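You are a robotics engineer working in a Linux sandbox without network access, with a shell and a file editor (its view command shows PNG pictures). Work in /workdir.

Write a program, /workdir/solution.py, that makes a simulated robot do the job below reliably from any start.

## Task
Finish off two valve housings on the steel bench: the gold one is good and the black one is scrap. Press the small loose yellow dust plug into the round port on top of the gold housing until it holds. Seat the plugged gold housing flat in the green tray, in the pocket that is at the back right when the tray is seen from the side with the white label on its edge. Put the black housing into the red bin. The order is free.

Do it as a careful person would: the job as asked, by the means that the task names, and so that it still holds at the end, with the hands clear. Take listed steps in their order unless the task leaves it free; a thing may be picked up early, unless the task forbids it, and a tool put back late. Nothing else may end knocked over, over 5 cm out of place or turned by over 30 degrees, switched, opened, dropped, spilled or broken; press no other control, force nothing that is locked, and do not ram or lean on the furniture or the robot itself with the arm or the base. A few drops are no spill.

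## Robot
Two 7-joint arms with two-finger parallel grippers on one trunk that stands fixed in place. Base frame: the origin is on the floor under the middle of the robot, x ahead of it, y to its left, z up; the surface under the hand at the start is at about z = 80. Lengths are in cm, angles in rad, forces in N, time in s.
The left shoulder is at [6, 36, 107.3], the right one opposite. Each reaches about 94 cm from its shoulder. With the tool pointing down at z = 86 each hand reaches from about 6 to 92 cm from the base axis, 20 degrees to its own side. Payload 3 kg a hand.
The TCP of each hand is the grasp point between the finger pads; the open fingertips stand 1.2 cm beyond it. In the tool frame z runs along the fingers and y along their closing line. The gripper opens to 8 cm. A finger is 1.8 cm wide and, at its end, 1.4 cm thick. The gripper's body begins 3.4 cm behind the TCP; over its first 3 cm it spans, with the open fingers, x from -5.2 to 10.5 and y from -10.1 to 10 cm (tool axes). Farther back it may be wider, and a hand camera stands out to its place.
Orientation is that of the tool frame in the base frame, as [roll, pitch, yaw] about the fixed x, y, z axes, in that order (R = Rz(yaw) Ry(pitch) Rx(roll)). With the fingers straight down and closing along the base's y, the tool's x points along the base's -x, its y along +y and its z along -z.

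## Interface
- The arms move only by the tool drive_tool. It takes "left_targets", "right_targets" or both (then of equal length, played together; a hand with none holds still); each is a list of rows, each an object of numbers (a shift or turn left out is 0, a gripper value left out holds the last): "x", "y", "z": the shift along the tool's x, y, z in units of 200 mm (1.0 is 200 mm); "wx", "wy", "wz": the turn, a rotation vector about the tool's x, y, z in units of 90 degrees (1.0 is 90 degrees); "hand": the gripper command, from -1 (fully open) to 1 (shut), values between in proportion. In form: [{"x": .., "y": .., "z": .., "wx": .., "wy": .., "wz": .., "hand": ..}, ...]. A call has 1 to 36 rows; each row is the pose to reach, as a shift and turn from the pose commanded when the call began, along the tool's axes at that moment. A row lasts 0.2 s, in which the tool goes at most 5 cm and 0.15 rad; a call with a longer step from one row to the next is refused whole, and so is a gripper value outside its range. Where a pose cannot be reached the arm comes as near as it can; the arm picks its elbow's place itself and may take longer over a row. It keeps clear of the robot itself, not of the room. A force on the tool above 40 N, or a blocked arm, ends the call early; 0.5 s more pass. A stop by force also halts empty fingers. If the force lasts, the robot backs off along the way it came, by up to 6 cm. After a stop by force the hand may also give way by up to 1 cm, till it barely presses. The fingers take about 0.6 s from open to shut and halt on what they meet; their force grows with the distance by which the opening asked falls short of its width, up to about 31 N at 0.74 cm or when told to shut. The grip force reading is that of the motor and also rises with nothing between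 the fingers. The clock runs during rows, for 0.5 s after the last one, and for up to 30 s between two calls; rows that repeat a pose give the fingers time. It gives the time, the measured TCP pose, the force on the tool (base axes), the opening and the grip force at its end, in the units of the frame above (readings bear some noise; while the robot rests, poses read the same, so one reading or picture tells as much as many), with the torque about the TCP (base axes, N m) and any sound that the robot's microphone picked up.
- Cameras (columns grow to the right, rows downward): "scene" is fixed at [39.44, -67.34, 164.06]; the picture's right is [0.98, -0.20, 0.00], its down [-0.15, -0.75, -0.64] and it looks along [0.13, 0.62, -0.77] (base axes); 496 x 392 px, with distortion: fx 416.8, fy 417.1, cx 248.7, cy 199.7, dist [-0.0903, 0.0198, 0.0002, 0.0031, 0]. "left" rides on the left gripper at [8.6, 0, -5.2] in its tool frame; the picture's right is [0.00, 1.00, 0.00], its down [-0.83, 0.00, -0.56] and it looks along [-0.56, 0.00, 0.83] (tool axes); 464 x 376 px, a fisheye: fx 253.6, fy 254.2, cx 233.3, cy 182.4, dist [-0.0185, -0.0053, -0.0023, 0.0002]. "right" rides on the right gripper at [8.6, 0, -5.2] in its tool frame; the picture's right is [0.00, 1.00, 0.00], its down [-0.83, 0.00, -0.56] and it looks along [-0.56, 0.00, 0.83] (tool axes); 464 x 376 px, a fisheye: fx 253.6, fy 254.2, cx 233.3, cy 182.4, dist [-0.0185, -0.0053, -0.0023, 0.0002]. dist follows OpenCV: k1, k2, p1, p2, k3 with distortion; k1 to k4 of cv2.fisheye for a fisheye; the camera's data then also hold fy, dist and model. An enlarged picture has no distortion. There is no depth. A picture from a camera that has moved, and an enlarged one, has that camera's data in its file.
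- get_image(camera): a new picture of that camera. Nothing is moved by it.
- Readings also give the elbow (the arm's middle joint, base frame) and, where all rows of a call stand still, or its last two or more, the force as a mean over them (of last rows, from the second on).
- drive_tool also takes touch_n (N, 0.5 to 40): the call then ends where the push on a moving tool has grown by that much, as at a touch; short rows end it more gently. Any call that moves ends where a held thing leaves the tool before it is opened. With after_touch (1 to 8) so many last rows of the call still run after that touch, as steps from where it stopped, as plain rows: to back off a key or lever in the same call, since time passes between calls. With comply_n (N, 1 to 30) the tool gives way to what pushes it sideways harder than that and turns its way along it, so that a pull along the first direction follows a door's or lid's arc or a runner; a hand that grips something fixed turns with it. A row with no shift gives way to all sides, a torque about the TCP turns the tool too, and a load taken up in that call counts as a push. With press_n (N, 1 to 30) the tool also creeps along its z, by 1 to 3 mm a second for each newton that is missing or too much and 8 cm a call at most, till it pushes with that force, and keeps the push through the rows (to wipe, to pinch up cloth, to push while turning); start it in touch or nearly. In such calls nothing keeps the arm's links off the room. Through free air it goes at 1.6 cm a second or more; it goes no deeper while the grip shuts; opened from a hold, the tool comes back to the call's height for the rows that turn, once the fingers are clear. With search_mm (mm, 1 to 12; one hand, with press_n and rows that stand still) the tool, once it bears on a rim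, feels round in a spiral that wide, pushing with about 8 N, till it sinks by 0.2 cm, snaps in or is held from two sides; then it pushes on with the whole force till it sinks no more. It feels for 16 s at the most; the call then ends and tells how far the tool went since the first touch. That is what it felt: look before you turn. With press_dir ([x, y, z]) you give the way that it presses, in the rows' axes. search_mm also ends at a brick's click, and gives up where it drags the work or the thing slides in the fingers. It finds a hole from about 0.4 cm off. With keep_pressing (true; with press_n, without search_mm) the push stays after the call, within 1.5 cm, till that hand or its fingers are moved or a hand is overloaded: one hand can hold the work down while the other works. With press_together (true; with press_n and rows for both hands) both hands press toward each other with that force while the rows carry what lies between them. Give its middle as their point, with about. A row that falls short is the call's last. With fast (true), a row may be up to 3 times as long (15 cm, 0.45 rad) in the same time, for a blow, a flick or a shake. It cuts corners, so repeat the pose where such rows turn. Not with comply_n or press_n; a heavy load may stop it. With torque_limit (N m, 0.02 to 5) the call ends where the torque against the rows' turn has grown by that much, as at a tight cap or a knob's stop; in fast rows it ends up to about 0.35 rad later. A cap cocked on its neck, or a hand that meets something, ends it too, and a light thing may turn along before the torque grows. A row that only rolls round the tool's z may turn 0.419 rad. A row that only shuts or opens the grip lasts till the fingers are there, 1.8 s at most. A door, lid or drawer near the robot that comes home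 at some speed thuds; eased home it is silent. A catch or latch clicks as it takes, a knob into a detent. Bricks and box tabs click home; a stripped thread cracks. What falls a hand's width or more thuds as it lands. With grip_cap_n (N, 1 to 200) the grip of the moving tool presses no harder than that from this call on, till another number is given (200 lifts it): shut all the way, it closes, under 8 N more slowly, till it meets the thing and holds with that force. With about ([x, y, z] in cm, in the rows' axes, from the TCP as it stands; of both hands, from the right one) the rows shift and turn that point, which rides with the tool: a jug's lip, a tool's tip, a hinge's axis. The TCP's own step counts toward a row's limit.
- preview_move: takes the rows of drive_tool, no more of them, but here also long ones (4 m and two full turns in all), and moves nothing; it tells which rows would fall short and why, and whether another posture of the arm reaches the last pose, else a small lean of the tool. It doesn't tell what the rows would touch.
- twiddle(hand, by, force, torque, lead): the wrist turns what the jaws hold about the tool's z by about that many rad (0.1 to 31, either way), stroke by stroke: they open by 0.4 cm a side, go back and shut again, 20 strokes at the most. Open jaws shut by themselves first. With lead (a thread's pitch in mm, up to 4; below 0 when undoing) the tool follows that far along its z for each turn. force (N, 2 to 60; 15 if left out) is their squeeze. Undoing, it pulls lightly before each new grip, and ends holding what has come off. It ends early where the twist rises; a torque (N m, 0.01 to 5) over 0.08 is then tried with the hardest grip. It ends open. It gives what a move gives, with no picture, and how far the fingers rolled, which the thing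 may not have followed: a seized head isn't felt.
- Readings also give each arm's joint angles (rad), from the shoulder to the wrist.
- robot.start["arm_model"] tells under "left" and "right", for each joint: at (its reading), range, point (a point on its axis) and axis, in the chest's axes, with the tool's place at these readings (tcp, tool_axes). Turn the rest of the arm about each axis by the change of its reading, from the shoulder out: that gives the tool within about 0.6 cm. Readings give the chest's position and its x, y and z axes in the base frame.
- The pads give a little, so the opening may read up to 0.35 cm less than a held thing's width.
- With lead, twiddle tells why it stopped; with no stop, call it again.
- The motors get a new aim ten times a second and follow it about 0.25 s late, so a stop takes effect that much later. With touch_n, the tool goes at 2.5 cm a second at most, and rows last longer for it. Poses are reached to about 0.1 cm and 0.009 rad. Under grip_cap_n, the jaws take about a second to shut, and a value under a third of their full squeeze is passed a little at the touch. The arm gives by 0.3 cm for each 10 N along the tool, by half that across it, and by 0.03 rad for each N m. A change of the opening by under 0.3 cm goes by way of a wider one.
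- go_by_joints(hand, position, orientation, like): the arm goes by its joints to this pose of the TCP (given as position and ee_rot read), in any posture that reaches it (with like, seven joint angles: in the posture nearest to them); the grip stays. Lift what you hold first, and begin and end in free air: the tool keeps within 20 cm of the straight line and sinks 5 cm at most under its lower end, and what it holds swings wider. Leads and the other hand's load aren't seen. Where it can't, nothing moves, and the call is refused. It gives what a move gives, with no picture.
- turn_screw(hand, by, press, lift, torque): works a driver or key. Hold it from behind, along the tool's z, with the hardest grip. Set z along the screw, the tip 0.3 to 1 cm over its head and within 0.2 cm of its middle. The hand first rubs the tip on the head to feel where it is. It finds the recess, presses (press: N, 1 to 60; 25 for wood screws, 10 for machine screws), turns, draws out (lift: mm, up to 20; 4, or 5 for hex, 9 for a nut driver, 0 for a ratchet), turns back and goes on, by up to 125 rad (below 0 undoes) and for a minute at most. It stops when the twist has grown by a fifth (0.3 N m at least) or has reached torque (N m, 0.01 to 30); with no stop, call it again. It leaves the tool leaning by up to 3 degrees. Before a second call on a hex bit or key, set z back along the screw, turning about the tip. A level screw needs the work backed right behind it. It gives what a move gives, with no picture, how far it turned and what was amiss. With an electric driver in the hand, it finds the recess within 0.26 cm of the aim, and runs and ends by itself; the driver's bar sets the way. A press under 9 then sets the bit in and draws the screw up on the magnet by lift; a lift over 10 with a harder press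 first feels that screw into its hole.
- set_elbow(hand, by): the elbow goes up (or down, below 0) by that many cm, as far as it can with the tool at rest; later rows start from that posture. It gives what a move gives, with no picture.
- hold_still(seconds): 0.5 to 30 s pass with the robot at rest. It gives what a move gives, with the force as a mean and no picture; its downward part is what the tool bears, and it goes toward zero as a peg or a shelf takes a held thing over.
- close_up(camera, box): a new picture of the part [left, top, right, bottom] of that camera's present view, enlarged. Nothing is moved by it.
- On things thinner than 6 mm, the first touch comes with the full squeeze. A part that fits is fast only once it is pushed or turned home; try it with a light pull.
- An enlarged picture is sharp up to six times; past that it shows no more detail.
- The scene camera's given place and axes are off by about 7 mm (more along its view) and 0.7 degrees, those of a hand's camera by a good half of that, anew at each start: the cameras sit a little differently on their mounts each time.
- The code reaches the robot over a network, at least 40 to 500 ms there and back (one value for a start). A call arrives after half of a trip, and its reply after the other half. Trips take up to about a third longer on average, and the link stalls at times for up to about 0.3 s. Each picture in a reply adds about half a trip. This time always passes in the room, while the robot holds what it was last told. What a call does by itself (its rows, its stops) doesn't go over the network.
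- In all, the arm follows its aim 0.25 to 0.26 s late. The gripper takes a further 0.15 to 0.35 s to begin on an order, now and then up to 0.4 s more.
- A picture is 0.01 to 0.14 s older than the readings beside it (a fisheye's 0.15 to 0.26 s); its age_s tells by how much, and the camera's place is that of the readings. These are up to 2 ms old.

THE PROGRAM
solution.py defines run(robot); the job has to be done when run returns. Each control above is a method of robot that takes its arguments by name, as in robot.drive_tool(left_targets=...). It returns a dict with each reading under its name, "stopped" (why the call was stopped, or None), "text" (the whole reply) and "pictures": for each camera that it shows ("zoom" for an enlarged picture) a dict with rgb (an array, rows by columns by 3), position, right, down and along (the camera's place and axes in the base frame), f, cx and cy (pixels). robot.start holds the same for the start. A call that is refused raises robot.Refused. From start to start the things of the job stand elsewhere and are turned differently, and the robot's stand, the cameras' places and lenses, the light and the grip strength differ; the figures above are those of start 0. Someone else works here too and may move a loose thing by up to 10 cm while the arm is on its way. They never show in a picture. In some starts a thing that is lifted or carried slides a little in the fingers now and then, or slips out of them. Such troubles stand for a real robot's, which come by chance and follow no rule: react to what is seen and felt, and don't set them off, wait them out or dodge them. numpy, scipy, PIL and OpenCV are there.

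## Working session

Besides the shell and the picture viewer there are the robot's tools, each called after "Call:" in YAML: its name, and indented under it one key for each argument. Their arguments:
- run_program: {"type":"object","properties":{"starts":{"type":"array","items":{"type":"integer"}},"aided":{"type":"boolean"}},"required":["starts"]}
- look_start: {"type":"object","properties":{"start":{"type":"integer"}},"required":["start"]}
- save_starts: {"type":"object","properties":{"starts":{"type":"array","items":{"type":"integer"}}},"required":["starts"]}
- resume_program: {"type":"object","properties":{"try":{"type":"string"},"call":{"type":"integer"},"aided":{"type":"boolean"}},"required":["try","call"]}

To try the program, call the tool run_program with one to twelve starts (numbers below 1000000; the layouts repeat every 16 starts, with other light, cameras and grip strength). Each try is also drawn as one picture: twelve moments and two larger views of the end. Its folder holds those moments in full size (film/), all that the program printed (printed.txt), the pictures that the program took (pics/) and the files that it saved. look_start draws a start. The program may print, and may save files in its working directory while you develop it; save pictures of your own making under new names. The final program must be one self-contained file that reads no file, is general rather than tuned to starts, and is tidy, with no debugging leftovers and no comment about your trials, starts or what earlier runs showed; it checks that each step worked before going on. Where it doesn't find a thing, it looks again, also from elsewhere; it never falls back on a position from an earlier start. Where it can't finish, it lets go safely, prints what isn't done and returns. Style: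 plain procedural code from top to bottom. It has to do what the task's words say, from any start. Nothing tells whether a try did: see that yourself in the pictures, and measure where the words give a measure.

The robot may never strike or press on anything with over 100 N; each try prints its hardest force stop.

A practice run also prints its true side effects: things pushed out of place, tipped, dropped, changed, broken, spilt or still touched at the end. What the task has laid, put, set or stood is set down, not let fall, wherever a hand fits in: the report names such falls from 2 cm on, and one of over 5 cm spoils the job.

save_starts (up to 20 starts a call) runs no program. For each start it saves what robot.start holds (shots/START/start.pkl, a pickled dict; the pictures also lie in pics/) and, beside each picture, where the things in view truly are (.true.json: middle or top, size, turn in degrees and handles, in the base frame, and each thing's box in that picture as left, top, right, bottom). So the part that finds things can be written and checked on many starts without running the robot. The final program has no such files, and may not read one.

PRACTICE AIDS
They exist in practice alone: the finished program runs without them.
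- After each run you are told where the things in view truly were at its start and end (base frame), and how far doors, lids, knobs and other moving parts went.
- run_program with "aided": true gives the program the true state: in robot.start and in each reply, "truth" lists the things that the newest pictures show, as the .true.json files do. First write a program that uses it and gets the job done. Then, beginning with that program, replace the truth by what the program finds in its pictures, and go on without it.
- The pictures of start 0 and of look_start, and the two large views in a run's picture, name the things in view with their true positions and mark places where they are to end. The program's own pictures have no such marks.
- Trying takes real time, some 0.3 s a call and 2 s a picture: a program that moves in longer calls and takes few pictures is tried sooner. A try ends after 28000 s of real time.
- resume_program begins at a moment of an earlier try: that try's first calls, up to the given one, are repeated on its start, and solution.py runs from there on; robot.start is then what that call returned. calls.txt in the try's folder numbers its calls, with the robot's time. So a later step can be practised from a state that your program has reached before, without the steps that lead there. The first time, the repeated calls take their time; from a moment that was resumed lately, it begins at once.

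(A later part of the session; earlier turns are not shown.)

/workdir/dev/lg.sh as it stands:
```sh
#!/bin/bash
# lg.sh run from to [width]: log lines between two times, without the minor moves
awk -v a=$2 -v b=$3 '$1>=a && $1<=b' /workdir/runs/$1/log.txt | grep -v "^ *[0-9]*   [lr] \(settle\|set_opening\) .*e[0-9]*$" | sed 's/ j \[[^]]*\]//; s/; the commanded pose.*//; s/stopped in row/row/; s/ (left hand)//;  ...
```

Call:
run_program:
  starts: [48,49,50,52,55,56,57,58]
  aided: true

```text
start 48: the program ran to its end; ended at 290 s after 184 calls; force stops 0; side effects: none; picture: runs/029_start48/film.png
truly, at the start (base frame, cm): valve housing middle [64.8, 8.2, 81.1], turned -96.0 degrees; green tray fourth pocket top [79.6, 5.2, 80.8], turned -92.0 degrees; valve housing middle [62.6, -5.6, 81.1], turned 95.0 degrees; reject bin top [56.1, -29.0, 80.4], turned -45.0 degrees; reject bin middle [56.1, -29.0, 86.2], turned -45.0 degrees; code reader middle [77.4, -19.9, 88.3], turned -160.0 degrees; valve housing middle [72.5, 27.2, 81.9], turned -88.0 degrees; dust plug middle [54.0, 18.0, 81.0], turned -90.0 degrees; dust plug middle [79.8, 15.9, 83.5], turned -92.0 degrees; valve housing middle [72.3, 36.6, 81.9], turned -88.0 degrees; valve housing middle [79.7, 27.4, 81.9], turned -88.0 degrees; valve housing middle [80.0, 14.6, 81.9], turned -92.0 degrees; part tray middle [76.0, 32.0, 80.8], turned -88.0 degrees; route card middle [74.0, -37.0, 80.1], turned -87.0 degrees; part tray middle [76.2, 10.0, 80.8], turned -92.0 degrees
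truly, at the end (base frame, cm): valve housing middle [79.8, 5.1, 81.9], turned -92.0 degrees; green tray fourth pocket top [79.6, 5.2, 80.8], turned -92.0 degrees; valve housing middle [62.6, -5.6, 81.1], turned 95.0 degrees; reject bin top [56.1, -29.0, 80.4], turned -45.0 degrees; reject bin middle [56.1, -29.0, 86.2], turned -45.0 degrees; cell lamp switch middle [74.5, 48.2, 86.7], turned to 90.0 degrees (shut 0.0, open 90.0); valve housing middle [72.3, 36.6, 81.9], turned -88.0 degrees; start button middle [74.5, 53.2, 86.2], slid to -0.0 (shut 0.0, open 0.4); reset button middle [74.5, 57.8, 86.2], slid to -0.0 (shut 0.0, open 0.4); valve housing middle [72.5, 27.2, 81.9], turned -88.0 degrees
truly, parts that move: cell lamp switch turns from 0 (shut) to 90 (open) degrees: 90 at the start, 90 to 90 on the way, 90 at the end; start button slides from 0 (shut) to 4 (open) mm: -0 at the start, -0 to -0 on the way, -0 at the end; test button slides from 0 (shut) to 4 (open) mm: -0 at the start, -0 to -0 on the way, -0 at the end; parts scale tare button slides from 0 (shut) to 2 (open) mm: -0 at the start, -0 to -0 on the way, -0 at the end; reset button slides from 0 (shut) to 4 (open) mm: -0 at the start, -0 to -0 on the way, -0 at the end; gauge plunger slides from 0 (shut) to 29 (open) mm: -0 at the start, -0 to -0 on the way, -0 at the end
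76s Could not press the plug into the gold housing this time: TEST drop of the plug, mode 3
138s Could not press the plug into the gold housing this time: TEST drop of the plug, mode 0
290s The job is done.

start 49: the program ran to its end; ended at 720 s after 421 calls; force stops 0; side effects: none; picture: runs/029_start49/film.png
truly, at the start (base frame, cm): valve housing middle [63.3, 7.6, 81.1], turned 12.0 degrees; green tray fourth pocket top [79.6, 5.2, 80.8], turned -92.0 degrees; valve housing middle [52.0, 0.1, 81.1], turned 1.0 degrees; reject bin top [51.4, -34.2, 80.4], turned -160.0 degrees; reject bin middle [51.4, -34.2, 86.2], turned -160.0 degrees; code reader middle [77.4, -19.9, 88.3], turned -160.0 degrees; dust plug middle [54.0, 18.0, 81.0], turned -90.0 degrees; route card middle [74.0, -37.0, 80.1], turned -87.0 degrees
truly, at the end (base frame, cm): valve housing middle [79.6, 5.1, 81.9], turned -91.0 degrees; green tray fourth pocket top [79.6, 5.2, 80.8], turned -92.0 degrees; valve housing middle [52.0, 0.1, 81.1], turned 1.0 degrees; reject bin top [51.4, -34.2, 80.4], turned -160.0 degrees; reject bin middle [51.4, -34.2, 86.2], turned -160.0 degrees; cell lamp switch middle [74.5, 48.2, 86.7], turned to 90.0 degrees (shut 0.0, open 90.0); valve housing middle [72.3, 36.6, 81.9], turned -88.0 degrees; start button middle [74.5, 53.2, 86.2], slid to -0.0 (shut 0.0, open 0.4); reset button middle [74.5, 57.8, 86.2], slid to -0.0 (shut 0.0, open 0.4)
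truly, parts that move: cell lamp switch turns from 0 (shut) to 90 (open) degrees: 90 at the start, 90 to 90 on the way, 90 at the end; start button slides from 0 (shut) to 4 (open) mm: -0 at the start, -0 to -0 on the way, -0 at the end; reset button slides from 0 (shut) to 4 (open) mm: -0 at the start, -0 to -0 on the way, -0 at the end; test button slides from 0 (shut) to 4 (open) mm: -0 at the start, -0 to -0 on the way, -0 at the end; parts scale tare button slides from 0 (shut) to 2 (open) mm: -0 at the start, -0 to -0 on the way, -0 at the end; tools drawer slides from 0 (shut) to 400 (open) mm: 0 at the start, 0 to 0 on the way, 0 at the end; spares drawer slides from 0 (shut) to 400 (open) mm: 0 at the start, 0 to 0 on the way, 0 at the end; gauge plunger slides from 0 (shut) to 29 (open) mm: -0 at the start, -0 to -0 on the way, -0 at the end
68s Could not press the plug into the gold housing this time: TEST drop of the plug, mode 0
124s Could not press the plug into the gold housing this time: TEST drop of the plug, mode 1
281s Could not press the plug into the gold housing this time: the plug is not where it was in the fingers
350s Could not press the plug into the gold housing this time: the plug slipped out of the fingers
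639s Could not seat the gold housing in the tray this time: the gold housing slipped out of the fingers
720s The job is done.

start 50: the program ran to its end; ended at 275 s after 182 calls; force stops 0; side effects: none; picture: runs/029_start50/film.png
truly, at the start (base frame, cm): valve housing middle [51.1, -5.3, 81.1], turned -134.0 degrees; green tray fourth pocket top [79.6, 0.2, 80.8], turned -92.0 degrees; valve housing middle [58.2, -14.6, 81.1], turned -62.0 degrees; reject bin top [54.9, -44.3, 80.4], turned -18.0 degrees; reject bin middle [54.9, -44.3, 86.2], turned -18.0 degrees; dust plug middle [54.0, 13.0, 81.0], turned -90.0 degrees; code reader middle [77.4, -24.9, 88.3], turned -160.0 degrees; dust plug middle [79.8, 10.9, 83.5], turned -92.0 degrees; valve housing middle [72.5, 22.2, 81.9], turned -88.0 degrees; part tray middle [76.2, 5.0, 80.8], turned -92.0 degrees; valve housing middle [80.0, 9.6, 81.9], turned -92.0 degrees; route card middle [74.0, -42.0, 80.1], turned -87.0 degrees; valve housing middle [79.7, 22.4, 81.9], turned -88.0 degrees
truly, at the end (base frame, cm): valve housing middle [79.6, 0.1, 81.9], turned -92.0 degrees; green tray fourth pocket top [79.6, 0.2, 80.8], turned -92.0 degrees; valve housing middle [58.2, -14.6, 81.1], turned -62.0 degrees; reject bin top [54.9, -44.3, 80.4], turned -18.0 degrees; reject bin middle [54.9, -44.3, 86.2], turned -18.0 degrees; cell lamp switch middle [74.5, 43.2, 86.7], turned to 90.0 degrees (shut 0.0, open 90.0); start button middle [74.5, 48.2, 86.2], slid to -0.0 (shut 0.0, open 0.4); reset button middle [74.5, 52.8, 86.2], slid to -0.0 (shut 0.0, open 0.4); valve housing middle [72.3, 31.6, 81.9], turned -88.0 degrees; shuttle switch middle [74.5, 58.2, 86.7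], turned to 0.0 degrees (shut 0.0, open 90.0)
truly, parts that move: cell lamp switch turns from 0 (shut) to 90 (open) degrees: 90 at the start, 90 to 90 on the way, 90 at the end; start button slides from 0 (shut) to 4 (open) mm: -0 at the start, -0 to -0 on the way, -0 at the end; reset button slides from 0 (shut) to 4 (open) mm: -0 at the start, -0 to -0 on the way, -0 at the end; shuttle switch turns from 0 (shut) to 90 (open) degrees: 0 at the start, 0 to 0 on the way, 0 at the end; test button slides from 0 (shut) to 4 (open) mm: -0 at the start, -0 to -0 on the way, -0 at the end; gauge plunger slides from 0 (shut) to 29 (open) mm: -0 at the start, -0 to -0 on the way, -0 at the end; tester clamp turns from 0 (shut) to 100 (open) degrees: 100 at the start, 100 to 100 on the way, 100 at the end; parts scale tare button slides from 0 (shut) to 2 (open) mm: -0 at the start, -0 to -0 on the way, -0 at the end
67s Could not press the plug into the gold housing this time: TEST drop of the plug, mode 3
129s Could not press the plug into the gold housing this time: TEST drop of the plug, mode 3
274s The job is done.

start 52: the program ran to its end; ended at 442 s after 247 calls; force stops 0; side effects: none; picture: runs/029_start52/film.png
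truly, at the start (base frame, cm): valve housing middle [55.0, 6.3, 81.1], turned -44.0 degrees; green tray fourth pocket top [74.6, 5.2, 80.8], turned -92.0 degrees; valve housing middle [39.4, -0.1, 81.1], turned -75.0 degrees; reject bin top [54.2, -39.5, 80.4], turned -9.0 degrees; valve housing middle [67.5, 27.2, 81.9], turned -89.0 degrees; valve housing middle [67.3, 36.6, 81.9], turned -89.0 degrees; cell lamp switch middle [69.5, 48.2, 86.7], turned to 90.0 degrees (shut 0.0, open 90.0); part tray middle [71.0, 32.0, 80.8], turned -89.0 degrees; valve housing middle [74.7, 27.4, 81.9], turned -89.0 degrees; reject bin middle [54.2, -39.5, 86.2], turned -9.0 degrees; dust plug middle [74.8, 15.9, 83.5], turned -92.0 degrees; dust plug middle [49.0, 18.0, 81.0], turned -90.0 degrees; code reader middle [72.4, -19.9, 88.3], turned -160.0 degrees; start button middle [69.5, 53.2, 86.2], slid to -0.0 (shut 0.0, open 0.4); valve housing middle [75.0, 14.6, 81.9], turned -92.0 degrees; part tray middle [71.2, 10.0, 80.8], turned -92.0 degrees
truly, at the end (base frame, cm): valve housing middle [74.6, 5.3, 81.9], turned -92.0 degrees; green tray fourth pocket top [74.6, 5.2, 80.8], turned -92.0 degrees; valve housing middle [39.4, -0.1, 81.1], turned -75.0 degrees; reject bin top [54.2, -39.5, 80.4], turned -9.0 degrees; reject bin middle [54.2, -39.5, 86.2], turned -9.0 degrees; cell lamp switch middle [69.5, 48.2, 86.7], turned to 90.0 degrees (shut 0.0, open 90.0); start button middle [69.5, 53.2, 86.2], slid to -0.0 (shut 0.0, open 0.4); valve housing middle [67.3, 36.6, 81.9], turned -89.0 degrees; reset button middle [69.5, 57.8, 86.2], slid to -0.0 (shut 0.0, open 0.4); valve housing middle [67.5, 27.2, 81.9], turned -89.0 degrees; route card middle [69.0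, -37.0, 80.1], turned -87.0 degrees; part tray middle [71.0, 32.0, 80.8], turned -89.0 degrees; ink pad middle [73.0, -52.0, 80.8], turned -93.0 degrees; shuttle switch middle [69.5, 63.2, 86.7], turned to 0.0 degrees (shut 0.0, open 90.0); code reader middle [72.4, -19.9, 88.3], turned -160.0 degrees
truly, parts that move: cell lamp switch turns from 0 (shut) to 90 (open) degrees: 90 at the start, 90 to 90 on the way, 90 at the end; start button slides from 0 (shut) to 4 (open) mm: -0 at the start, -0 to -0 on the way, -0 at the end; reset button slides from 0 (shut) to 4 (open) mm: -0 at the start, -0 to -0 on the way, -0 at the end; shuttle switch turns from 0 (shut) to 90 (open) degrees: 0 at the start, 0 to 0 on the way, 0 at the end; test button slides from 0 (shut) to 4 (open) mm: -0 at the start, -0 to -0 on the way, -0 at the end; gauge plunger slides from 0 (shut) to 29 (open) mm: -0 at the start, -0 to -0 on the way, -0 at the end; tester clamp turns from 0 (shut) to 100 (open) degrees: 100 at the start, 100 to 100 on the way, 100 at the end; parts scale tare button slides from 0 (shut) to 2 (open) mm: -0 at the start, -0 to -0 on the way, -0 at the end
70s Could not press the plug into the gold housing this time: TEST drop of the plug, mode 0
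130s Could not press the plug into the gold housing this time: TEST drop of the plug, mode 3
442s The job is done.

start 55: the program ran to its end; ended at 413 s after 226 calls; force stops 0; side effects: none; picture: runs/029_start55/film.png
truly, at the start (base frame, cm): valve housing middle [46.6, 4.4, 81.1], turned -28.0 degrees; green tray fourth pocket top [79.6, 10.2, 80.8], turned -92.0 degrees; valve housing middle [58.4, -1.5, 81.1], turned 53.0 degrees; reject bin top [51.4, -35.9, 80.4], turned 113.0 degrees; reject bin middle [51.4, -35.9, 86.2], turned 113.0 degrees; dust plug middle [54.0, 23.0, 81.0], turned -90.0 degrees; code reader middle [77.4, -14.9, 88.3], turned -160.0 degrees
truly, at the end (base frame, cm): valve housing middle [79.6, 10.2, 81.9], turned -92.0 degrees; green tray fourth pocket top [79.6, 10.2, 80.8], turned -92.0 degrees; valve housing middle [58.4, -1.5, 81.1], turned 53.0 degrees; reject bin top [51.4, -35.9, 80.4], turned 113.0 degrees; reject bin middle [51.4, -35.9, 86.2], turned 113.0 degrees; cell lamp switch middle [74.5, 53.2, 86.7], turned to 90.0 degrees (shut 0.0, open 90.0); valve housing middle [72.3, 41.6, 81.9], turned -89.0 degrees; valve housing middle [72.5, 32.2, 81.9], turned -89.0 degrees
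truly, parts that move: cell lamp switch turns from 0 (shut) to 90 (open) degrees: 90 at the start, 90 to 90 on the way, 90 at the end; start button slides from 0 (shut) to 4 (open) mm: -0 at the start, -0 to -0 on the way, -0 at the end; reset button slides from 0 (shut) to 4 (open) mm: -0 at the start, -0 to -0 on the way, -0 at the end; gauge plunger slides from 0 (shut) to 29 (open) mm: -0 at the start, -0 to -0 on the way, -0 at the end; test button slides from 0 (shut) to 4 (open) mm: -0 at the start, -0 to -0 on the way, -0 at the end; tools drawer slides from 0 (shut) to 400 (open) mm: 0 at the start, 0 to 0 on the way, 0 at the end; tester clamp turns from 0 (shut) to 100 (open) degrees: 100 at the start, 100 to 100 on the way, 100 at the end; parts scale tare button slides from 0 (shut) to 2 (open) mm: -0 at the start, -0 to -0 on the way, -0 at the end
88s Could not press the plug into the gold housing this time: TEST drop of the plug, mode 1
161s Could not press the plug into the gold housing this time: TEST drop of the plug, mode 0
329s Could not seat the gold housing in the tray this time: the gold housing slipped out of the fingers
412s The job is done.

start 56: the program ran to its end; ended at 293 s after 192 calls; force stops 0; side effects: none; picture: runs/029_start56/film.png
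truly, at the start (base frame, cm): valve housing middle [43.6, 5.7, 81.1], turned -178.0 degrees; green tray fourth pocket top [74.6, 5.2, 80.8], turned -92.0 degrees; valve housing middle [56.5, -9.0, 81.1], turned 2.0 degrees; reject bin top [54.6, -40.8, 80.4], turned 1.0 degrees; reject bin middle [54.6, -40.8, 86.2], turned 1.0 degrees; code reader middle [72.4, -19.9, 88.3], turned -160.0 degrees; dust plug middle [74.8, 15.9, 83.5], turned -92.0 degrees; valve housing middle [67.5, 27.2, 81.9], turned -89.0 degrees; valve housing middle [74.7, 27.4, 81.9], turned -89.0 degrees; valve housing middle [75.0, 14.6, 81.9], turned -92.0 degrees; valve housing middle [67.3, 36.6, 81.9], turned -89.0 degrees; part tray middle [71.0, 32.0, 80.8], turned -89.0 degrees
truly, at the end (base frame, cm): valve housing middle [74.7, 5.3, 81.9], turned 88.0 degrees; green tray fourth pocket top [74.6, 5.2, 80.8], turned -92.0 degrees; valve housing middle [56.5, -9.0, 81.1], turned 2.0 degrees; reject bin top [54.6, -40.8, 80.4], turned 1.0 degrees; reject bin middle [54.6, -40.8, 86.2], turned 1.0 degrees; cell lamp switch middle [69.5, 48.2, 86.7], turned to 90.0 degrees (shut 0.0, open 90.0); start button middle [69.5, 53.2, 86.2], slid to -0.0 (shut 0.0, open 0.4); valve housing middle [67.3, 36.6, 81.9], turned -89.0 degrees; reset button middle [69.5, 57.8, 86.2], slid to -0.0 (shut 0.0, open 0.4); valve housing middle [67.5, 27.2, 81.9], turned -89.0 degrees; route card middle [69.0, -37.0, 80.1], turned -87.0 degrees; part tray middle [71.0, 32.0, 80.8], turned -89.0 degrees; shuttle switch middle [69.5, 63.2, 86.7], turned to 0.0 degrees (shut 0.0, open 90.0); ink pad middle [73.0, -52.0, 80.8], turned -93.0 degrees; code reader middle [72.4, -19.9, 88.3], turned -160.0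 degrees
truly, parts that move: cell lamp switch turns from 0 (shut) to 90 (open) degrees: 90 at the start, 90 to 90 on the way, 90 at the end; start button slides from 0 (shut) to 4 (open) mm: -0 at the start, -0 to -0 on the way, -0 at the end; reset button slides from 0 (shut) to 4 (open) mm: -0 at the start, -0 to -0 on the way, -0 at the end; shuttle switch turns from 0 (shut) to 90 (open) degrees: 0 at the start, 0 to 0 on the way, 0 at the end; gauge plunger slides from 0 (shut) to 29 (open) mm: -0 at the start, -0 to -0 on the way, -0 at the end; test button slides from 0 (shut) to 4 (open) mm: -0 at the start, -0 to -0 on the way, -0 at the end; parts scale tare button slides from 0 (shut) to 2 (open) mm: -0 at the start, -0 to -0 on the way, -0 at the end; tester clamp turns from 0 (shut) to 100 (open) degrees: 100 at the start, 100 to 100 on the way, 100 at the end
76s Could not press the plug into the gold housing this time: TEST drop of the plug, mode 1
143s Could not press the plug into the gold housing this time: TEST drop of the plug, mode 3
293s The job is done.

start 57: the program ran to its end; ended at 401 s after 246 calls; force stops 0; side effects: none; picture: runs/029_start57/film.png
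truly, at the start (base frame, cm): valve housing middle [52.4, -3.0, 81.1], turned 72.0 degrees; green tray fourth pocket top [79.6, 0.2, 80.8], turned -92.0 degrees; valve housing middle [60.8, -12.8, 81.1], turned 93.0 degrees; reject bin top [51.4, -31.9, 80.4], turned -63.0 degrees; reject bin middle [51.4, -31.9, 86.2], turned -63.0 degrees; valve housing middle [72.5, 22.2, 81.9], turned -89.0 degrees; dust plug middle [79.8, 10.9, 83.5], turned -92.0 degrees; dust plug middle [54.0, 13.0, 81.0], turned -90.0 degrees; valve housing middle [79.7, 22.4, 81.9], turned -89.0 degrees; valve housing middle [72.3, 31.6, 81.9], turned -89.0 degrees; valve housing middle [80.0, 9.6, 81.9], turned -92.0 degrees; part tray middle [76.0, 27.0, 80.8], turned -89.0 degrees; part tray middle [76.2, 5.0, 80.8], turned -92.0 degrees; cell lamp switch middle [74.5, 43.2, 86.7], turned to 90.0 degrees (shut 0.0, open 90.0); code reader middle [77.4, -24.9, 88.3], turned -160.0 degrees; start button middle [74.5, 48.2, 86.2], slid to -0.0 (shut 0.0, open 0.4)
truly, at the end (base frame, cm): valve housing middle [79.6, 0.3, 81.9], turned 88.0 degrees; green tray fourth pocket top [79.6, 0.2, 80.8], turned -92.0 degrees; valve housing middle [60.8, -12.8, 81.1], turned 93.0 degrees; reject bin top [51.4, -31.9, 80.4], turned -63.0 degrees; reject bin middle [51.4, -31.9, 86.2], turned -63.0 degrees; cell lamp switch middle [74.5, 43.2, 86.7], turned to 90.0 degrees (shut 0.0, open 90.0); start button middle [74.5, 48.2, 86.2], slid to -0.0 (shut 0.0, open 0.4); reset button middle [74.5, 52.8, 86.2], slid to -0.0 (shut 0.0, open 0.4); valve housing middle [72.3, 31.6, 81.9], turned -89.0 degrees; shuttle switch middle [74.5, 58.2, 86.7], turned to 0.0 degrees (shut 0.0, open 90.0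)
truly, parts that move: cell lamp switch turns from 0 (shut) to 90 (open) degrees: 90 at the start, 90 to 90 on the way, 90 at the end; start button slides from 0 (shut) to 4 (open) mm: -0 at the start, -0 to -0 on the way, -0 at the end; reset button slides from 0 (shut) to 4 (open) mm: -0 at the start, -0 to -0 on the way, -0 at the end; shuttle switch turns from 0 (shut) to 90 (open) degrees: 0 at the start, 0 to 0 on the way, 0 at the end; test button slides from 0 (shut) to 4 (open) mm: -0 at the start, -0 to -0 on the way, -0 at the end; gauge plunger slides from 0 (shut) to 29 (open) mm: -0 at the start, -0 to -0 on the way, -0 at the end; tester clamp turns from 0 (shut) to 100 (open) degrees: 100 at the start, 100 to 100 on the way, 100 at the end; parts scale tare button slides from 0 (shut) to 2 (open) mm: -0 at the start, -0 to -0 on the way, -0 at the end
70s Could not press the plug into the gold housing this time: TEST drop of the plug, mode 1
182s Could not press the plug into the gold housing this time: TEST drop of the plug, mode 3
401s The job is done.

start 58: the program ran to its end; ended at 266 s after 179 calls; force stops 0; side effects: none; picture: runs/029_start58/film.png
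truly, at the start (base frame, cm): valve housing middle [43.8, 12.8, 81.1], turned 84.0 degrees; green tray fourth pocket top [79.6, 10.2, 80.8], turned -92.0 degrees; valve housing middle [45.6, 1.4, 81.1], turned 155.0 degrees; reject bin top [54.4, -20.5, 80.4], turned 75.0 degrees; reject bin middle [54.4, -20.5, 86.2], turned 75.0 degrees; code reader middle [77.4, -14.9, 88.3], turned -160.0 degrees; dust plug middle [54.0, 23.0, 81.0], turned -90.0 degrees
truly, at the end (base frame, cm): valve housing middle [79.6, 10.3, 81.9], turned 88.0 degrees; green tray fourth pocket top [79.6, 10.2, 80.8], turned -92.0 degrees; valve housing middle [45.6, 1.4, 81.1], turned 155.0 degrees; reject bin middle [54.4, -20.5, 86.2], turned 75.0 degrees; cell lamp switch middle [74.5, 53.2, 86.7], turned to 90.0 degrees (shut 0.0, open 90.0); valve housing middle [72.3, 41.6, 81.9], turned -89.0 degrees; valve housing middle [72.5, 32.2, 81.9], turned -89.0 degrees
truly, parts that move: cell lamp switch turns from 0 (shut) to 90 (open) degrees: 90 at the start, 90 to 90 on the way, 90 at the end; start button slides from 0 (shut) to 4 (open) mm: -0 at the start, -0 to -0 on the way, -0 at the end; reset button slides from 0 (shut) to 4 (open) mm: -0 at the start, -0 to -0 on the way, -0 at the end; test button slides from 0 (shut) to 4 (open) mm: -0 at the start, -0 to -0 on the way, -0 at the end; gauge plunger slides from 0 (shut) to 29 (open) mm: -0 at the start, -0 to -0 on the way, -0 at the end; parts scale tare button slides from 0 (shut) to 2 (open) mm: -0 at the start, -0 to -0 on the way, -0 at the end
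68s Could not press the plug into the gold housing this time: TEST drop of the plug, mode 0
122s Could not press the plug into the gold housing this time: TEST drop of the plug, mode 1
266s The job is done.
```

```bash
cd /workdir; for d in runs/029_*; do echo "== $d"; grep -h "DROP\|LOOK\|stands_in\|sweep\|PRINT\|heard\|plug_holds gold\| measure plug" $d/log.txt | sed 's/ j \[[^]]*\]//' | cut -c1-190; done
```

```text
== runs/029_start48
   46 #12 measure plug [54.03 17.91 80.99][-3 0 0] S0.88 err[0 -0.1 0] T(-90.0,0)  
   75 DROP plug mode 3 [0.01 0.1 0.2] [65.2 9.7 84.7]
   76 PRINT Could not press the plug into the gold housing this time: TEST drop of the plug, mode 3
  100 LOOK 2
  100 #21 stands_in_port plug [64.64 9.31 82.79][-96 0 2] S1.00 err[-0.1 -0.2 0] T(-75.0,0)  
  123 #25 plug_holds gold [64.77 8.04 81.02][-95 0 0] S1.00 err[0.1 -0.1 -0.1] T(-95.0,0)  
  136 DROP plug mode 0 [0 0 0] [64.6 9.4 84.8]
  138 PRINT Could not press the plug into the gold housing this time: TEST drop of the plug, mode 0
  166 LOOK 2
  166 #32 stands_in_port plug [64.68 9.34 82.74][-96 0 0] S1.00 err[0 -0.1 -0.1] T(5.0,0)  
  192 #36 plug_holds gold [64.76 8.04 80.99][-95 0 0] S1.00 err[0.1 -0.1 -0.1] T(-95.0,0)  
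  204   l press_plug 5 [64.8 9.5 83.8 -186.9 0.6 0.5] w 1.22 F [0 0 0] e16 !! the left tool went since the first touch: [0.04, 0.03, -0.06] !! heard: snap !! stopped in row 5 (left hand): it
  205 #41 plug_holds gold [64.87 8.14 81.65][-96 0 -1] S1.00 err[0.1 -0.1 0] T(-96.0,0)  
  286 LOOK 2
  290 PRINT The job is done.
== runs/029_start49
   42 #12 measure plug [54 18.14 81.05][1 0 0] S0.90 err[0 0.1 0] T(-90.0,0)  
   67 DROP plug mode 0 [0 0 0] [62.1 7.3 84.8]
   68 PRINT Could not press the plug into the gold housing this time: TEST drop of the plug, mode 0
   91 LOOK 2
   91 #21 stands_in_port plug [62.03 7.34 82.78][13 0 0] S1.00 err[-0.1 0.1 0] T(-78.0,0)  
  113 #25 plug_holds gold [63.25 7.82 81.08][12 0 0] S0.96 err[0 0.2 0] T(11.0,0)  
  123 DROP plug mode 1 [-0.05 -0.27 1] [62 7 85.7]
  124 PRINT Could not press the plug into the gold housing this time: TEST drop of the plug, mode 1
  150 LOOK None
  158 #33 measure plug [62.59 11.96 80.7][100 86 -180] S1.00 err[0 0.2 0] T(-179.0,93)  
  199 #40 measure plug [62.57 11.99 80.71][99 86 -180] S1.00 err[0 0.2 0] T(-179.0,93)  
  254 #47 measure plug [59.14 -9.78 80.74][-155 86 -180] S1.00 err[-0.1 0.1 0] T(-67.0,93)  
  281 PRINT Could not press the plug into the gold housing this time: the plug is not where it was in the fingers
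  314 #55 measure plug [58.49 -9.67 80.76][-164 86 -180] S0.94 err[0 0.1 0.1] T(-76.0,93)  
  350 PRINT Could not press the plug into the gold housing this time: the plug slipped out of the fingers
  373 LOOK None
  381 #63 measure plug [48.63 15.62 80.71][179 86 -180] S0.98 err[0 0.1 0] T(96.0,93)  
  427 #70 measure plug [48.63 15.64 80.75][179 86 -180] S1.00 err[0 0.1 0] T(96.0,93)  
  478 #77 measure plug [53 7.67 80.73][-173 86 180] S0.98 err[0 0.2 0] T(107.0,93)  
  525 #83 plug_holds gold [58.89 12.6 81.1][-107 1 0] S1.00 err[0 0.1 0] T(-107.0,0)  
  537 #86 plug_holds gold [58.77 12.67 81.12][-105 1 0] S1.00 err[0 0.2 0] T(-105.0,0)  
  564 #89 plug_holds gold [58.54 13.19 81.1][-109 2 1] S1.00 err[-0.1 0.1 0] T(-109.0,0)  
  575 #92 plug_holds gold [58.43 13.32 81.1][-107 1 1] S1.00 err[0 0.1 0] T(-108.0,0)  
  600   l press_plug 5 [58.8 15.4 83.7 72.7 62.3 0.3] w 1.18 F [1 0 3] e1 !! the left tool went since the first touch: [-0.03, -0.19, 0.04] !! heard: snap !! stopped in row 5 (left hand): it
  601 #95 plug_holds gold [58.13 13.22 81.96][-111 -3 -1] S1.00 err[-0.1 0.2 0.1] T(-111.0,5)  
  639 PRINT Could not seat the gold housing in the tray this time: the gold housing slipped out of the fingers
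  716 LOOK 2
  720 PRINT The job is done.
== runs/029_start50
   43 #12 measure plug [53.92 12.91 80.91][8 0 0] S0.94 err[-0.1 -0.1 -0.1] T(-90.0,0)  
   66 DROP plug mode 3 [0.27 -0.05 0.2] [52.2 -4.2 84.7]
   67 PRINT Could not press the plug into the gold housing this time: TEST drop of the plug, mode 3
   93 LOOK 2
   93 #21 stands_in_port plug [51.77 -4.38 82.67][-134 -1 0] S1.00 err[0 -0.1 -0.1] T(-102.0,0)  
  116 #25 plug_holds gold [51 -5.57 80.96][-135 0 0] S1.00 err[-0.1 -0.1 -0.1] T(-135.0,0)  
  128 DROP plug mode 3 [-0.09 0 0.2] [51.7 -4.4 84.9]
  129 PRINT Could not press the plug into the gold housing this time: TEST drop of the plug, mode 3
  157 LOOK 2
  157 #32 stands_in_port plug [51.83 -4.5 82.67][-135 1 0] S1.00 err[-0.1 -0.1 -0.1] T(-126.0,0)  
  179 #36 plug_holds gold [51.03 -5.52 80.94][-135 0 1] S1.00 err[-0.1 0 -0.2] T(-135.0,0)  
  192   l press_plug 5 [51.9 -4.6 83.7 33 0.3 0] w 1.21 F [0 1 3] e3 !! the left tool went since the first touch: [0.0, -0.08, -0.08] !! heard: snap !! stopped in row 5 (left hand): it sank 
  194 #41 plug_holds gold [51.12 -5.83 81.46][-136 -1 2] S1.00 err[-0.1 -0.1 -0.3] T(-136.0,0)  
  271 LOOK 2
  274 PRINT The job is done.
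== runs/029_start52
   43 #17 measure plug [49.11 17.93 81.03][0 0 0] S0.85 err[0.1 -0.1 0] T(-90.0,0)  
   68 DROP plug mode 0 [0 0 0] [53.9 7.1 84.7]
   70 PRINT Could not press the plug into the gold housing this time: TEST drop of the plug, mode 0
   95 LOOK 2
   95 #26 stands_in_port plug [54.1 7.03 82.79][-44 0 0] S1.00 err[0.2 -0.1 0] T(-134.0,0)  
  118 #30 plug_holds gold [55.09 6.21 81.03][-44 0 0] S1.00 err[0.1 -0.1 -0.1] T(-44.0,0)  
  128 DROP plug mode 3 [-0.39 -0.13 0.2] [53.8 6.9 85]
  130 PRINT Could not press the plug into the gold housing this time: TEST drop of the plug, mode 3
  309 LOOK None
  319 #50 measure plug [49.36 16.83 80.71][-157 86 -180] S0.97 err[0.1 -0.1 0] T(-67.0,93)  
  361   l press_plug 5 [48.7 10 84.1 72.5 56.9 -10.5] w 1.18 F [0 -1 2] e6 !! the left tool went since the first touch: [-0.36, -0.1, -0.47] !! heard: snap !! stopped in row 5 (left hand): i
  362 #56 plug_holds gold [49.5 8.47 81.66][-37 0 -1] S0.99 err[0.1 0 -0.1] T(-37.0,3)  
  438 LOOK 2
  442 PRINT The job is done.
== runs/029_start55
   55 #13 measure plug [54.04 22.81 80.99][2 0 0] S0.90 err[0 -0.2 0] T(-90.0,0)  
   86 DROP plug mode 1 [-0.06 0.44 1] [45.2 5.2 85.7]
   88 PRINT Could not press the plug into the gold housing this time: TEST drop of the plug, mode 1
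  119 LOOK 2
  119 #23 stands_in_port plug [45.32 5.16 83.23][-28 0 0] S1.00 err[0 -0.1 0] T(-120.0,0)  
  146 #27 plug_holds gold [46.61 4.27 81.05][-28 0 0] S0.99 err[0 -0.1 0] T(-28.0,0)  
  159 DROP plug mode 0 [0 0 0] [45.4 4.7 84.6]
  161 PRINT Could not press the plug into the gold housing this time: TEST drop of the plug, mode 0
  195 LOOK None
  239 #42 measure plug [43.77 4.81 82.81][50 86 -180] S0.98 err[0.1 -0.1 -0.1] T(-56.0,99)  
  279   l press_plug 5 [46.3 5 84 -172.8 -47.5 -5.6] w 1.23 F [-1 0 1] e16 !! the left tool went since the first touch: [0.04, 0.01, -0.08] !! heard: snap !! stopped in row 5 (left hand): it
  281 #49 plug_holds gold [46.6 4.29 81.61][-26 0 0] S1.00 err[0.2 -0.1 0] T(-28.0,0)  
  329 PRINT Could not seat the gold housing in the tray this time: the gold housing slipped out of the fingers
  408 LOOK 2
  412 PRINT The job is done.
== runs/029_start56
   48 #14 measure plug [49.09 18 80.99][-4 0 0] S0.96 err[0.1 0 0] T(-90.0,0)  
   75 DROP plug mode 1 [-0.08 -0.22 1] [44.9 5.6 85.6]
   76 PRINT Could not press the plug into the gold housing this time: TEST drop of the plug, mode 1
  102 LOOK 2
  102 #24 stands_in_port plug [44.98 5.96 82.8][-179 0 -1] S1.00 err[0.1 0.1 0] T(-106.0,0)  
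  129 #28 plug_holds gold [43.77 5.66 80.96][-178 0 0] S1.00 err[0.2 0 -0.1] T(-178.0,0)  
  142 DROP plug mode 3 [0.11 0.18 0.2] [45 6.1 84.9]
  143 PRINT Could not press the plug into the gold housing this time: TEST drop of the plug, mode 3
  169 LOOK 2
  169 #36 stands_in_port plug [45.02 5.83 82.74][-178 0 0] S1.00 err[0.1 -0.2 -0.1] T(-104.0,0)  
  194 #40 plug_holds gold [43.77 5.63 81.01][-179 -1 0] S1.00 err[0.2 0 -0.1] T(-179.0,0)  
  204   l press_plug 5 [44.9 5.9 83.9 29.7 -1.6 3.6] w 1.2 F [0 0 1] e1 !! the left tool went since the first touch: [-0.01, -0.06, -0.08] !! heard: snap !! stopped in row 5 (left hand): it 
  206 #45 plug_holds gold [43.7 5.65 81.68][-179 1 0] S1.00 err[0.1 -0.1 0] T(-179.0,1)  
  290 LOOK 2
  293 PRINT The job is done.
== runs/029_start57
   41 #12 measure plug [53.93 13.11 81.05][-6 0 0] S0.98 err[-0.1 0.1 0.1] T(-90.0,0)  
   69 DROP plug mode 1 [0.12 -0.13 1] [52.3 -4.3 85.7]
   70 PRINT Could not press the plug into the gold housing this time: TEST drop of the plug, mode 1
   93 LOOK None
  100 #22 measure plug [47.93 -2.96 80.67][162 86 180] S0.96 err[-0.1 0 0] T(80.0,93)  
  147 #29 measure plug [47.94 -2.94 80.71][162 86 180] S0.98 err[-0.1 0.1 0] T(80.0,93)  
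  180 DROP plug mode 3 [0.11 -0.39 0.2] [57.6 1.9 84.8]
  182 PRINT Could not press the plug into the gold housing this time: TEST drop of the plug, mode 3
  213 LOOK None
  222 #39 measure plug [59.18 7.73 80.79][17 86 180] S0.96 err[-0.1 0.1 0.1] T(106.0,93)  
  286 #47 measure plug [55.84 -5.29 80.81][-119 86 180] S1.00 err[-0.1 0.2 0.1] T(-32.0,93)  
  321   l press_plug 5 [51.9 0.3 84 -125.7 58.2 0.9] w 1.19 F [0 0 1] e3 !! the left tool went since the first touch: [0.13, 0.14, 0.06] !! heard: snap !! stopped in row 5 (left hand): it sa
  322 #54 plug_holds gold [51.34 2.21 81.84][114 -1 3] S1.00 err[-0.1 0.1 -0.1] T(114.0,6)  
  398 LOOK 2
  401 PRINT The job is done.
== runs/029_start58
   41 #12 measure plug [54.03 22.95 81.04][7 0 0] S0.95 err[0 -0.1 0] T(-90.0,0)  
   66 DROP plug mode 0 [0 0 0] [44 11.5 84.6]
   68 PRINT Could not press the plug into the gold housing this time: TEST drop of the plug, mode 0
   86 LOOK 2
   86 #21 stands_in_port plug [43.92 11.42 82.74][84 0 0] S1.00 err[0 -0.1 -0.1] T(-13.0,0)  
  111 #25 plug_holds gold [43.84 12.74 81.04][84 -1 0] S1.00 err[0 -0.1 -0.1] T(84.0,0)  
  121 DROP plug mode 1 [-0.11 -0.05 1] [43.7 11.5 85.6]
  122 PRINT Could not press the plug into the gold housing this time: TEST drop of the plug, mode 1
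  142 LOOK None
  148 #33 measure plug [45.15 7.43 80.68][-72 86 -180] S1.00 err[0 -0.1 0] T(15.0,93)  
  182   l press_plug 5 [43.2 10.7 83.7 -135.4 62.5 -0.6] w 1.25 F [0 1 3] e1 !! the left tool went since the first touch: [-0.01, -0.01, -0.06] !! heard: snap !! stopped in row 5 (left hand)
  183 #36 plug_holds gold [43.94 12.57 81.83][84 -1 0] S1.00 err[0 -0.1 0] T(84.0,2)  
  262 LOOK 2
  266 PRINT The job is done.
```

```bash
cd /workdir; dev/lg.sh 029_start52 128 322 150 | grep -v " travel " ; echo; dev/lg.sh 029_start49 490 605 260 | grep -v " travel \| rise \|squeeze"
```

```text
  128   l press_plug 3 [53.8 6.9 85 -187.4 -0.5 0.3] w 2.12 e3
  128 DROP plug mode 3 [-0.39 -0.13 0.2] [53.8 6.9 85]
  130   l press_plug 3 [53.8 6.9 85 -187.4 -0.5 0.3] w 1.97 e3
  130 PRINT Could not press the plug into the gold housing this time: TEST drop of the plug, mode 3
  133   l rise 4 [53.8 7 90 -187.4 -0.5 0.3] w 3.55 e2
  142 #34 spot gold [55.08 6.19 81.08][-44 0 0] S0.92 err[0.1 -0.1 0] T(-44.0,0)  
  145 #35 measure gold [55.11 6.16 81.09][-44 0 0] S0.95 err[0.1 -0.1 0] T(-44.0,0)  
  149 #36 spot tray [71.26 9.94 80.81][88 0 0] S0.90 err[0.1 -0.1 0] T(-92.0,0)  
  186 #37 confirm gold [55.09 6.19 81.02][-44 0 -180] S0.95 err[0.1 -0.1 -0.1] T(-44.0,0)  
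  188   l grasp 3 [55.7 5.5 85.5 -43.7 41.8 0.4] w 5.07 e2
  192   l feel 10 [55.7 5.6 82.3 -43.7 41.9 0.4] w 5.13 e1
  192 #38 confirm gold [55.12 6.18 81.02][-44 0 -180] S0.93 err[0.1 -0.1 -0.1] T(-44.0,0)  
  198   l squeeze 4 [55.7 5.6 82 -43.7 42 0.4] w 2.78 e1
  199   l rise 4 [55.8 5.6 84.6 -43.7 42 0.4] w 2.78 F [0 0 -2] e1
  209   l feel 20 [50 9.7 84.2 -116.3 -42 0.6] w 2.78 e13 !! row 14: TOUCH
  212   l rise 4 [49.8 9.6 89.2 -116.3 -42 0.6] w 4.36 e10
  222   l go_to_lookout 0 [54.8 10.1 114 -0.1 14.9 0] w 7.98 e1
  222 #39 spot gold [67.87 -8.72 81.08][84 0 0] S0.47 err[-7.1 -23.3 -0.8] T(-92.0,0)  
  225 #40 spot gold [49.68 9.12 83.02][-167 90 130] S1.00 err[0.1 -0.1 0] T(59.0,90)  
  225 #41 spot gold [63.2 -6.97 83.02][-39 90 -34] S0.24 err[13.6 -16.2 0] T(59.0,90)  
  229 #42 measure gold [49.7 9.14 82.95][39 90 -25] S1.00 err[0.1 -0.1 0] T(59.0,90)  
  232 #43 spot tray [71.25 9.96 80.82][88 0 0] S0.90 err[0.1 0 0] T(-92.0,0)  
  266 #44 confirm gold [49.73 9.07 82.95][-135 -90 18] S1.00 err[0.1 -0.1 -0.1] T(59.0,90)  
  267   l grasp 3 [50 9.8 89.4 -116 -41.9 0.3] w 5.17 e1
  270   l feel 10 [50.1 9.8 86.2 -116 -41.9 0.3] w 5.17 e1
  270 #45 confirm gold [49.73 9.05 82.96][-71 -90 -45] S1.00 err[0.1 -0.2 0] T(59.0,90)  
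  274   l squeeze 4 [50.1 9.8 85.9 -116 -41.9 0.3] w 2.75 e2
  275   l rise 4 [50 9.8 88.5 -116 -41.9 0.4] w 2.75 e1
  286   l feel 20 [52 7.1 81.8 -36.4 49.3 -0.5] w 2.75 e3 !! row 15: TOUCH
  289   l rise 4 [51.8 7.2 86.8 -36.4 49.3 -0.5] w 4.33 e2
  295   l go_to_lookout 0 [54.9 10.2 114.1 0 15.4 0.1] w 7.95 e0
  295 #46 spot gold [49.66 8.81 81.08][-36 0 0] S1.00 err[0.2 -0.1 0] T(-36.0,0)  
  298 #47 measure gold [49.65 8.81 81.07][-36 0 0] S1.00 err[0.2 -0.1 0] T(-36.0,0)  
  302 #48 spot tray [71.28 9.92 80.81][88 0 0] S0.90 err[0.1 -0.1 0] T(-92.0,0)  
  309 LOOK None
  315 #49 spot plug [49.38 16.82 80.77][-157 86 -180] S0.98 err[0.1 -0.1 0.1] T(-67.0,93)  
  319 #50 measure plug [49.36 16.83 80.71][-157 86 -180] S0.97 err[0.1 -0.1 0] T(-67.0,93)  

  491 #78 confirm plug [52.96 7.64 80.69][-173 86 180] S1.00 err[0 0.1 0] T(107.0,93)  
  492   l grasp 3 [54.1 7.8 85.1 -172.7 -32.4 0.3] w 3.52 e6
  495   l feel 10 [54.1 7.8 81.9 -172.7 -32.4 0.3] w 3.52 e6
  495 #79 confirm plug [52.95 7.66 80.7][-173 86 180] S0.98 err[0 0.2 0] T(107.0,93)  
  504 #80 measure_load plug [52.82 7.84 83.35][-178 85 175] S0.93 err[-0.1 0.1 -0.1] T(-154.0,93)  inhand [-0.48 -0.15 1.38][0 -62 -180]
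  517 #81 confirm gold [59.12 12.24 81.06][-109 0 0] S1.00 err[0 0.1 0] T(-109.0,0)  
  518   l press_plug 3 [59.6 14.6 85.5 72.7 62.1 -1.6] w 1.33 e3
  524   l press_plug 5 [59.5 14.8 83.7 72 62.3 -0.9] w 1.22 F [-1 0 2] e2 !! the left tool went since the first touch: [-0.06, 0.25, -0.51] !! row 5: it sank and bears again, or is held from two sides
  524 #82 confirm gold [58.89 12.57 81.06][-108 0 0] S1.00 err[0 0.1 0] T(-107.0,0)  
  525   l plug_holds 3 [59.5 14.8 84.3 72 62.3 -0.9] w 1.22 e2
  525 #83 plug_holds gold [58.89 12.6 81.1][-107 1 0] S1.00 err[0 0.1 0] T(-107.0,0)  
  529 #84 confirm gold [58.89 12.59 81.07][-107 0 0] S1.00 err[0 0.1 0] T(-107.0,0)  
  531   l press_plug 3 [59.3 14.9 85.5 72.8 62 -0.1] w 1.3 e2
  536   l press_plug 5 [59.3 14.9 83.8 72.4 62.7 0.1] w 1.21 F [1 0 3] e2 !! the left tool went since the first touch: [0.06, 0.06, -0.51] !! row 5: it sank and bears again, or is held from two sides
  536 #85 confirm gold [58.76 12.68 81.06][-105 0 0] S1.00 err[0 0.2 0] T(-105.0,0)  
  537   l plug_holds 3 [59.3 14.9 84.3 72.4 62.7 0.1] w 1.21 e2
  537 #86 plug_holds gold [58.77 12.67 81.12][-105 1 0] S1.00 err[0 0.2 0] T(-105.0,0)  
  541 #87 confirm gold [58.76 12.66 81.05][-105 0 0] S1.00 err[0 0.2 0] T(-105.0,0)  
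  543   l press_plug 3 [59 15 85.4 75.2 62 0] w 1.27 e2
  562   l press_plug 5 [59.1 15.3 83.7 73.9 62.4 0.1] w 1.2 F [-2 -2 8] e2 !! the left tool went since the first touch: [0.02, 0.35, -0.02]
  562 #88 confirm gold [58.5 13.01 81.07][-109 0 0] S1.00 err[0 0.1 0] T(-109.0,0)  
  564   l plug_holds 3 [59.2 15.4 84.1 75.6 62.1 -0.7] w 1.2 e2
  564 #89 plug_holds gold [58.54 13.19 81.1][-109 2 1] S1.00 err[-0.1 0.1 0] T(-109.0,0)  
  568 #90 confirm gold [58.56 13.22 81.05][-109 0 0] S1.00 err[0 0.1 0] T(-109.0,0)  
  570   l press_plug 3 [59 15.5 85.3 73 61.7 -1.1] w 1.27 e2
  573   l press_plug 5 [59 15.4 83.7 72.1 62 -0.2] w 1.22 F [0 0 2] e2 !! the left tool went since the first touch: [0.0, -0.04, -0.49] !! row 5: it sank and bears again, or is held from two sides
  573 #91 confirm gold [58.44 13.28 81.07][-108 0 0] S1.00 err[0 0.1 0] T(-108.0,0)  
  575   l plug_holds 3 [59 15.5 84.4 72.1 62 -0.2] w 1.22 e2
  575 #92 plug_holds gold [58.43 13.32 81.1][-107 1 1] S1.00 err[0 0.1 0] T(-108.0,0)  
  579 #93 confirm gold [58.43 13.32 81.07][-108 0 0] S1.00 err[0 0.1 0] T(-108.0,0)  
  580   l press_plug 3 [58.8 15.6 85.5 73.1 62.1 -0.8] w 1.28 e2
  600   l press_plug 5 [58.8 15.4 83.7 72.7 62.3 0.3] w 1.18 F [1 0 3] e1 !! the left tool went since the first touch: [-0.03, -0.19, 0.04] !! heard: snap !! row 5: it sank and bears again, or is held from two sides
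  600 #94 confirm gold [58.18 13.29 81.13][-111 0 0] S1.00 err[0 0.2 0] T(-111.0,1)  
  601   l plug_holds 3 [58.8 15.4 84.4 72.7 62.5 0.3] w 1.19 e1
  601 #95 plug_holds gold [58.13 13.22 81.96][-111 -3 -1] S1.00 err[-0.1 0.2 0.1] T(-111.0,5)  
  603   l feel 10 [58.8 15.5 83.9 72.7 62.5 0.3] w 1.18 e1 !! row 8: TOUCH
```

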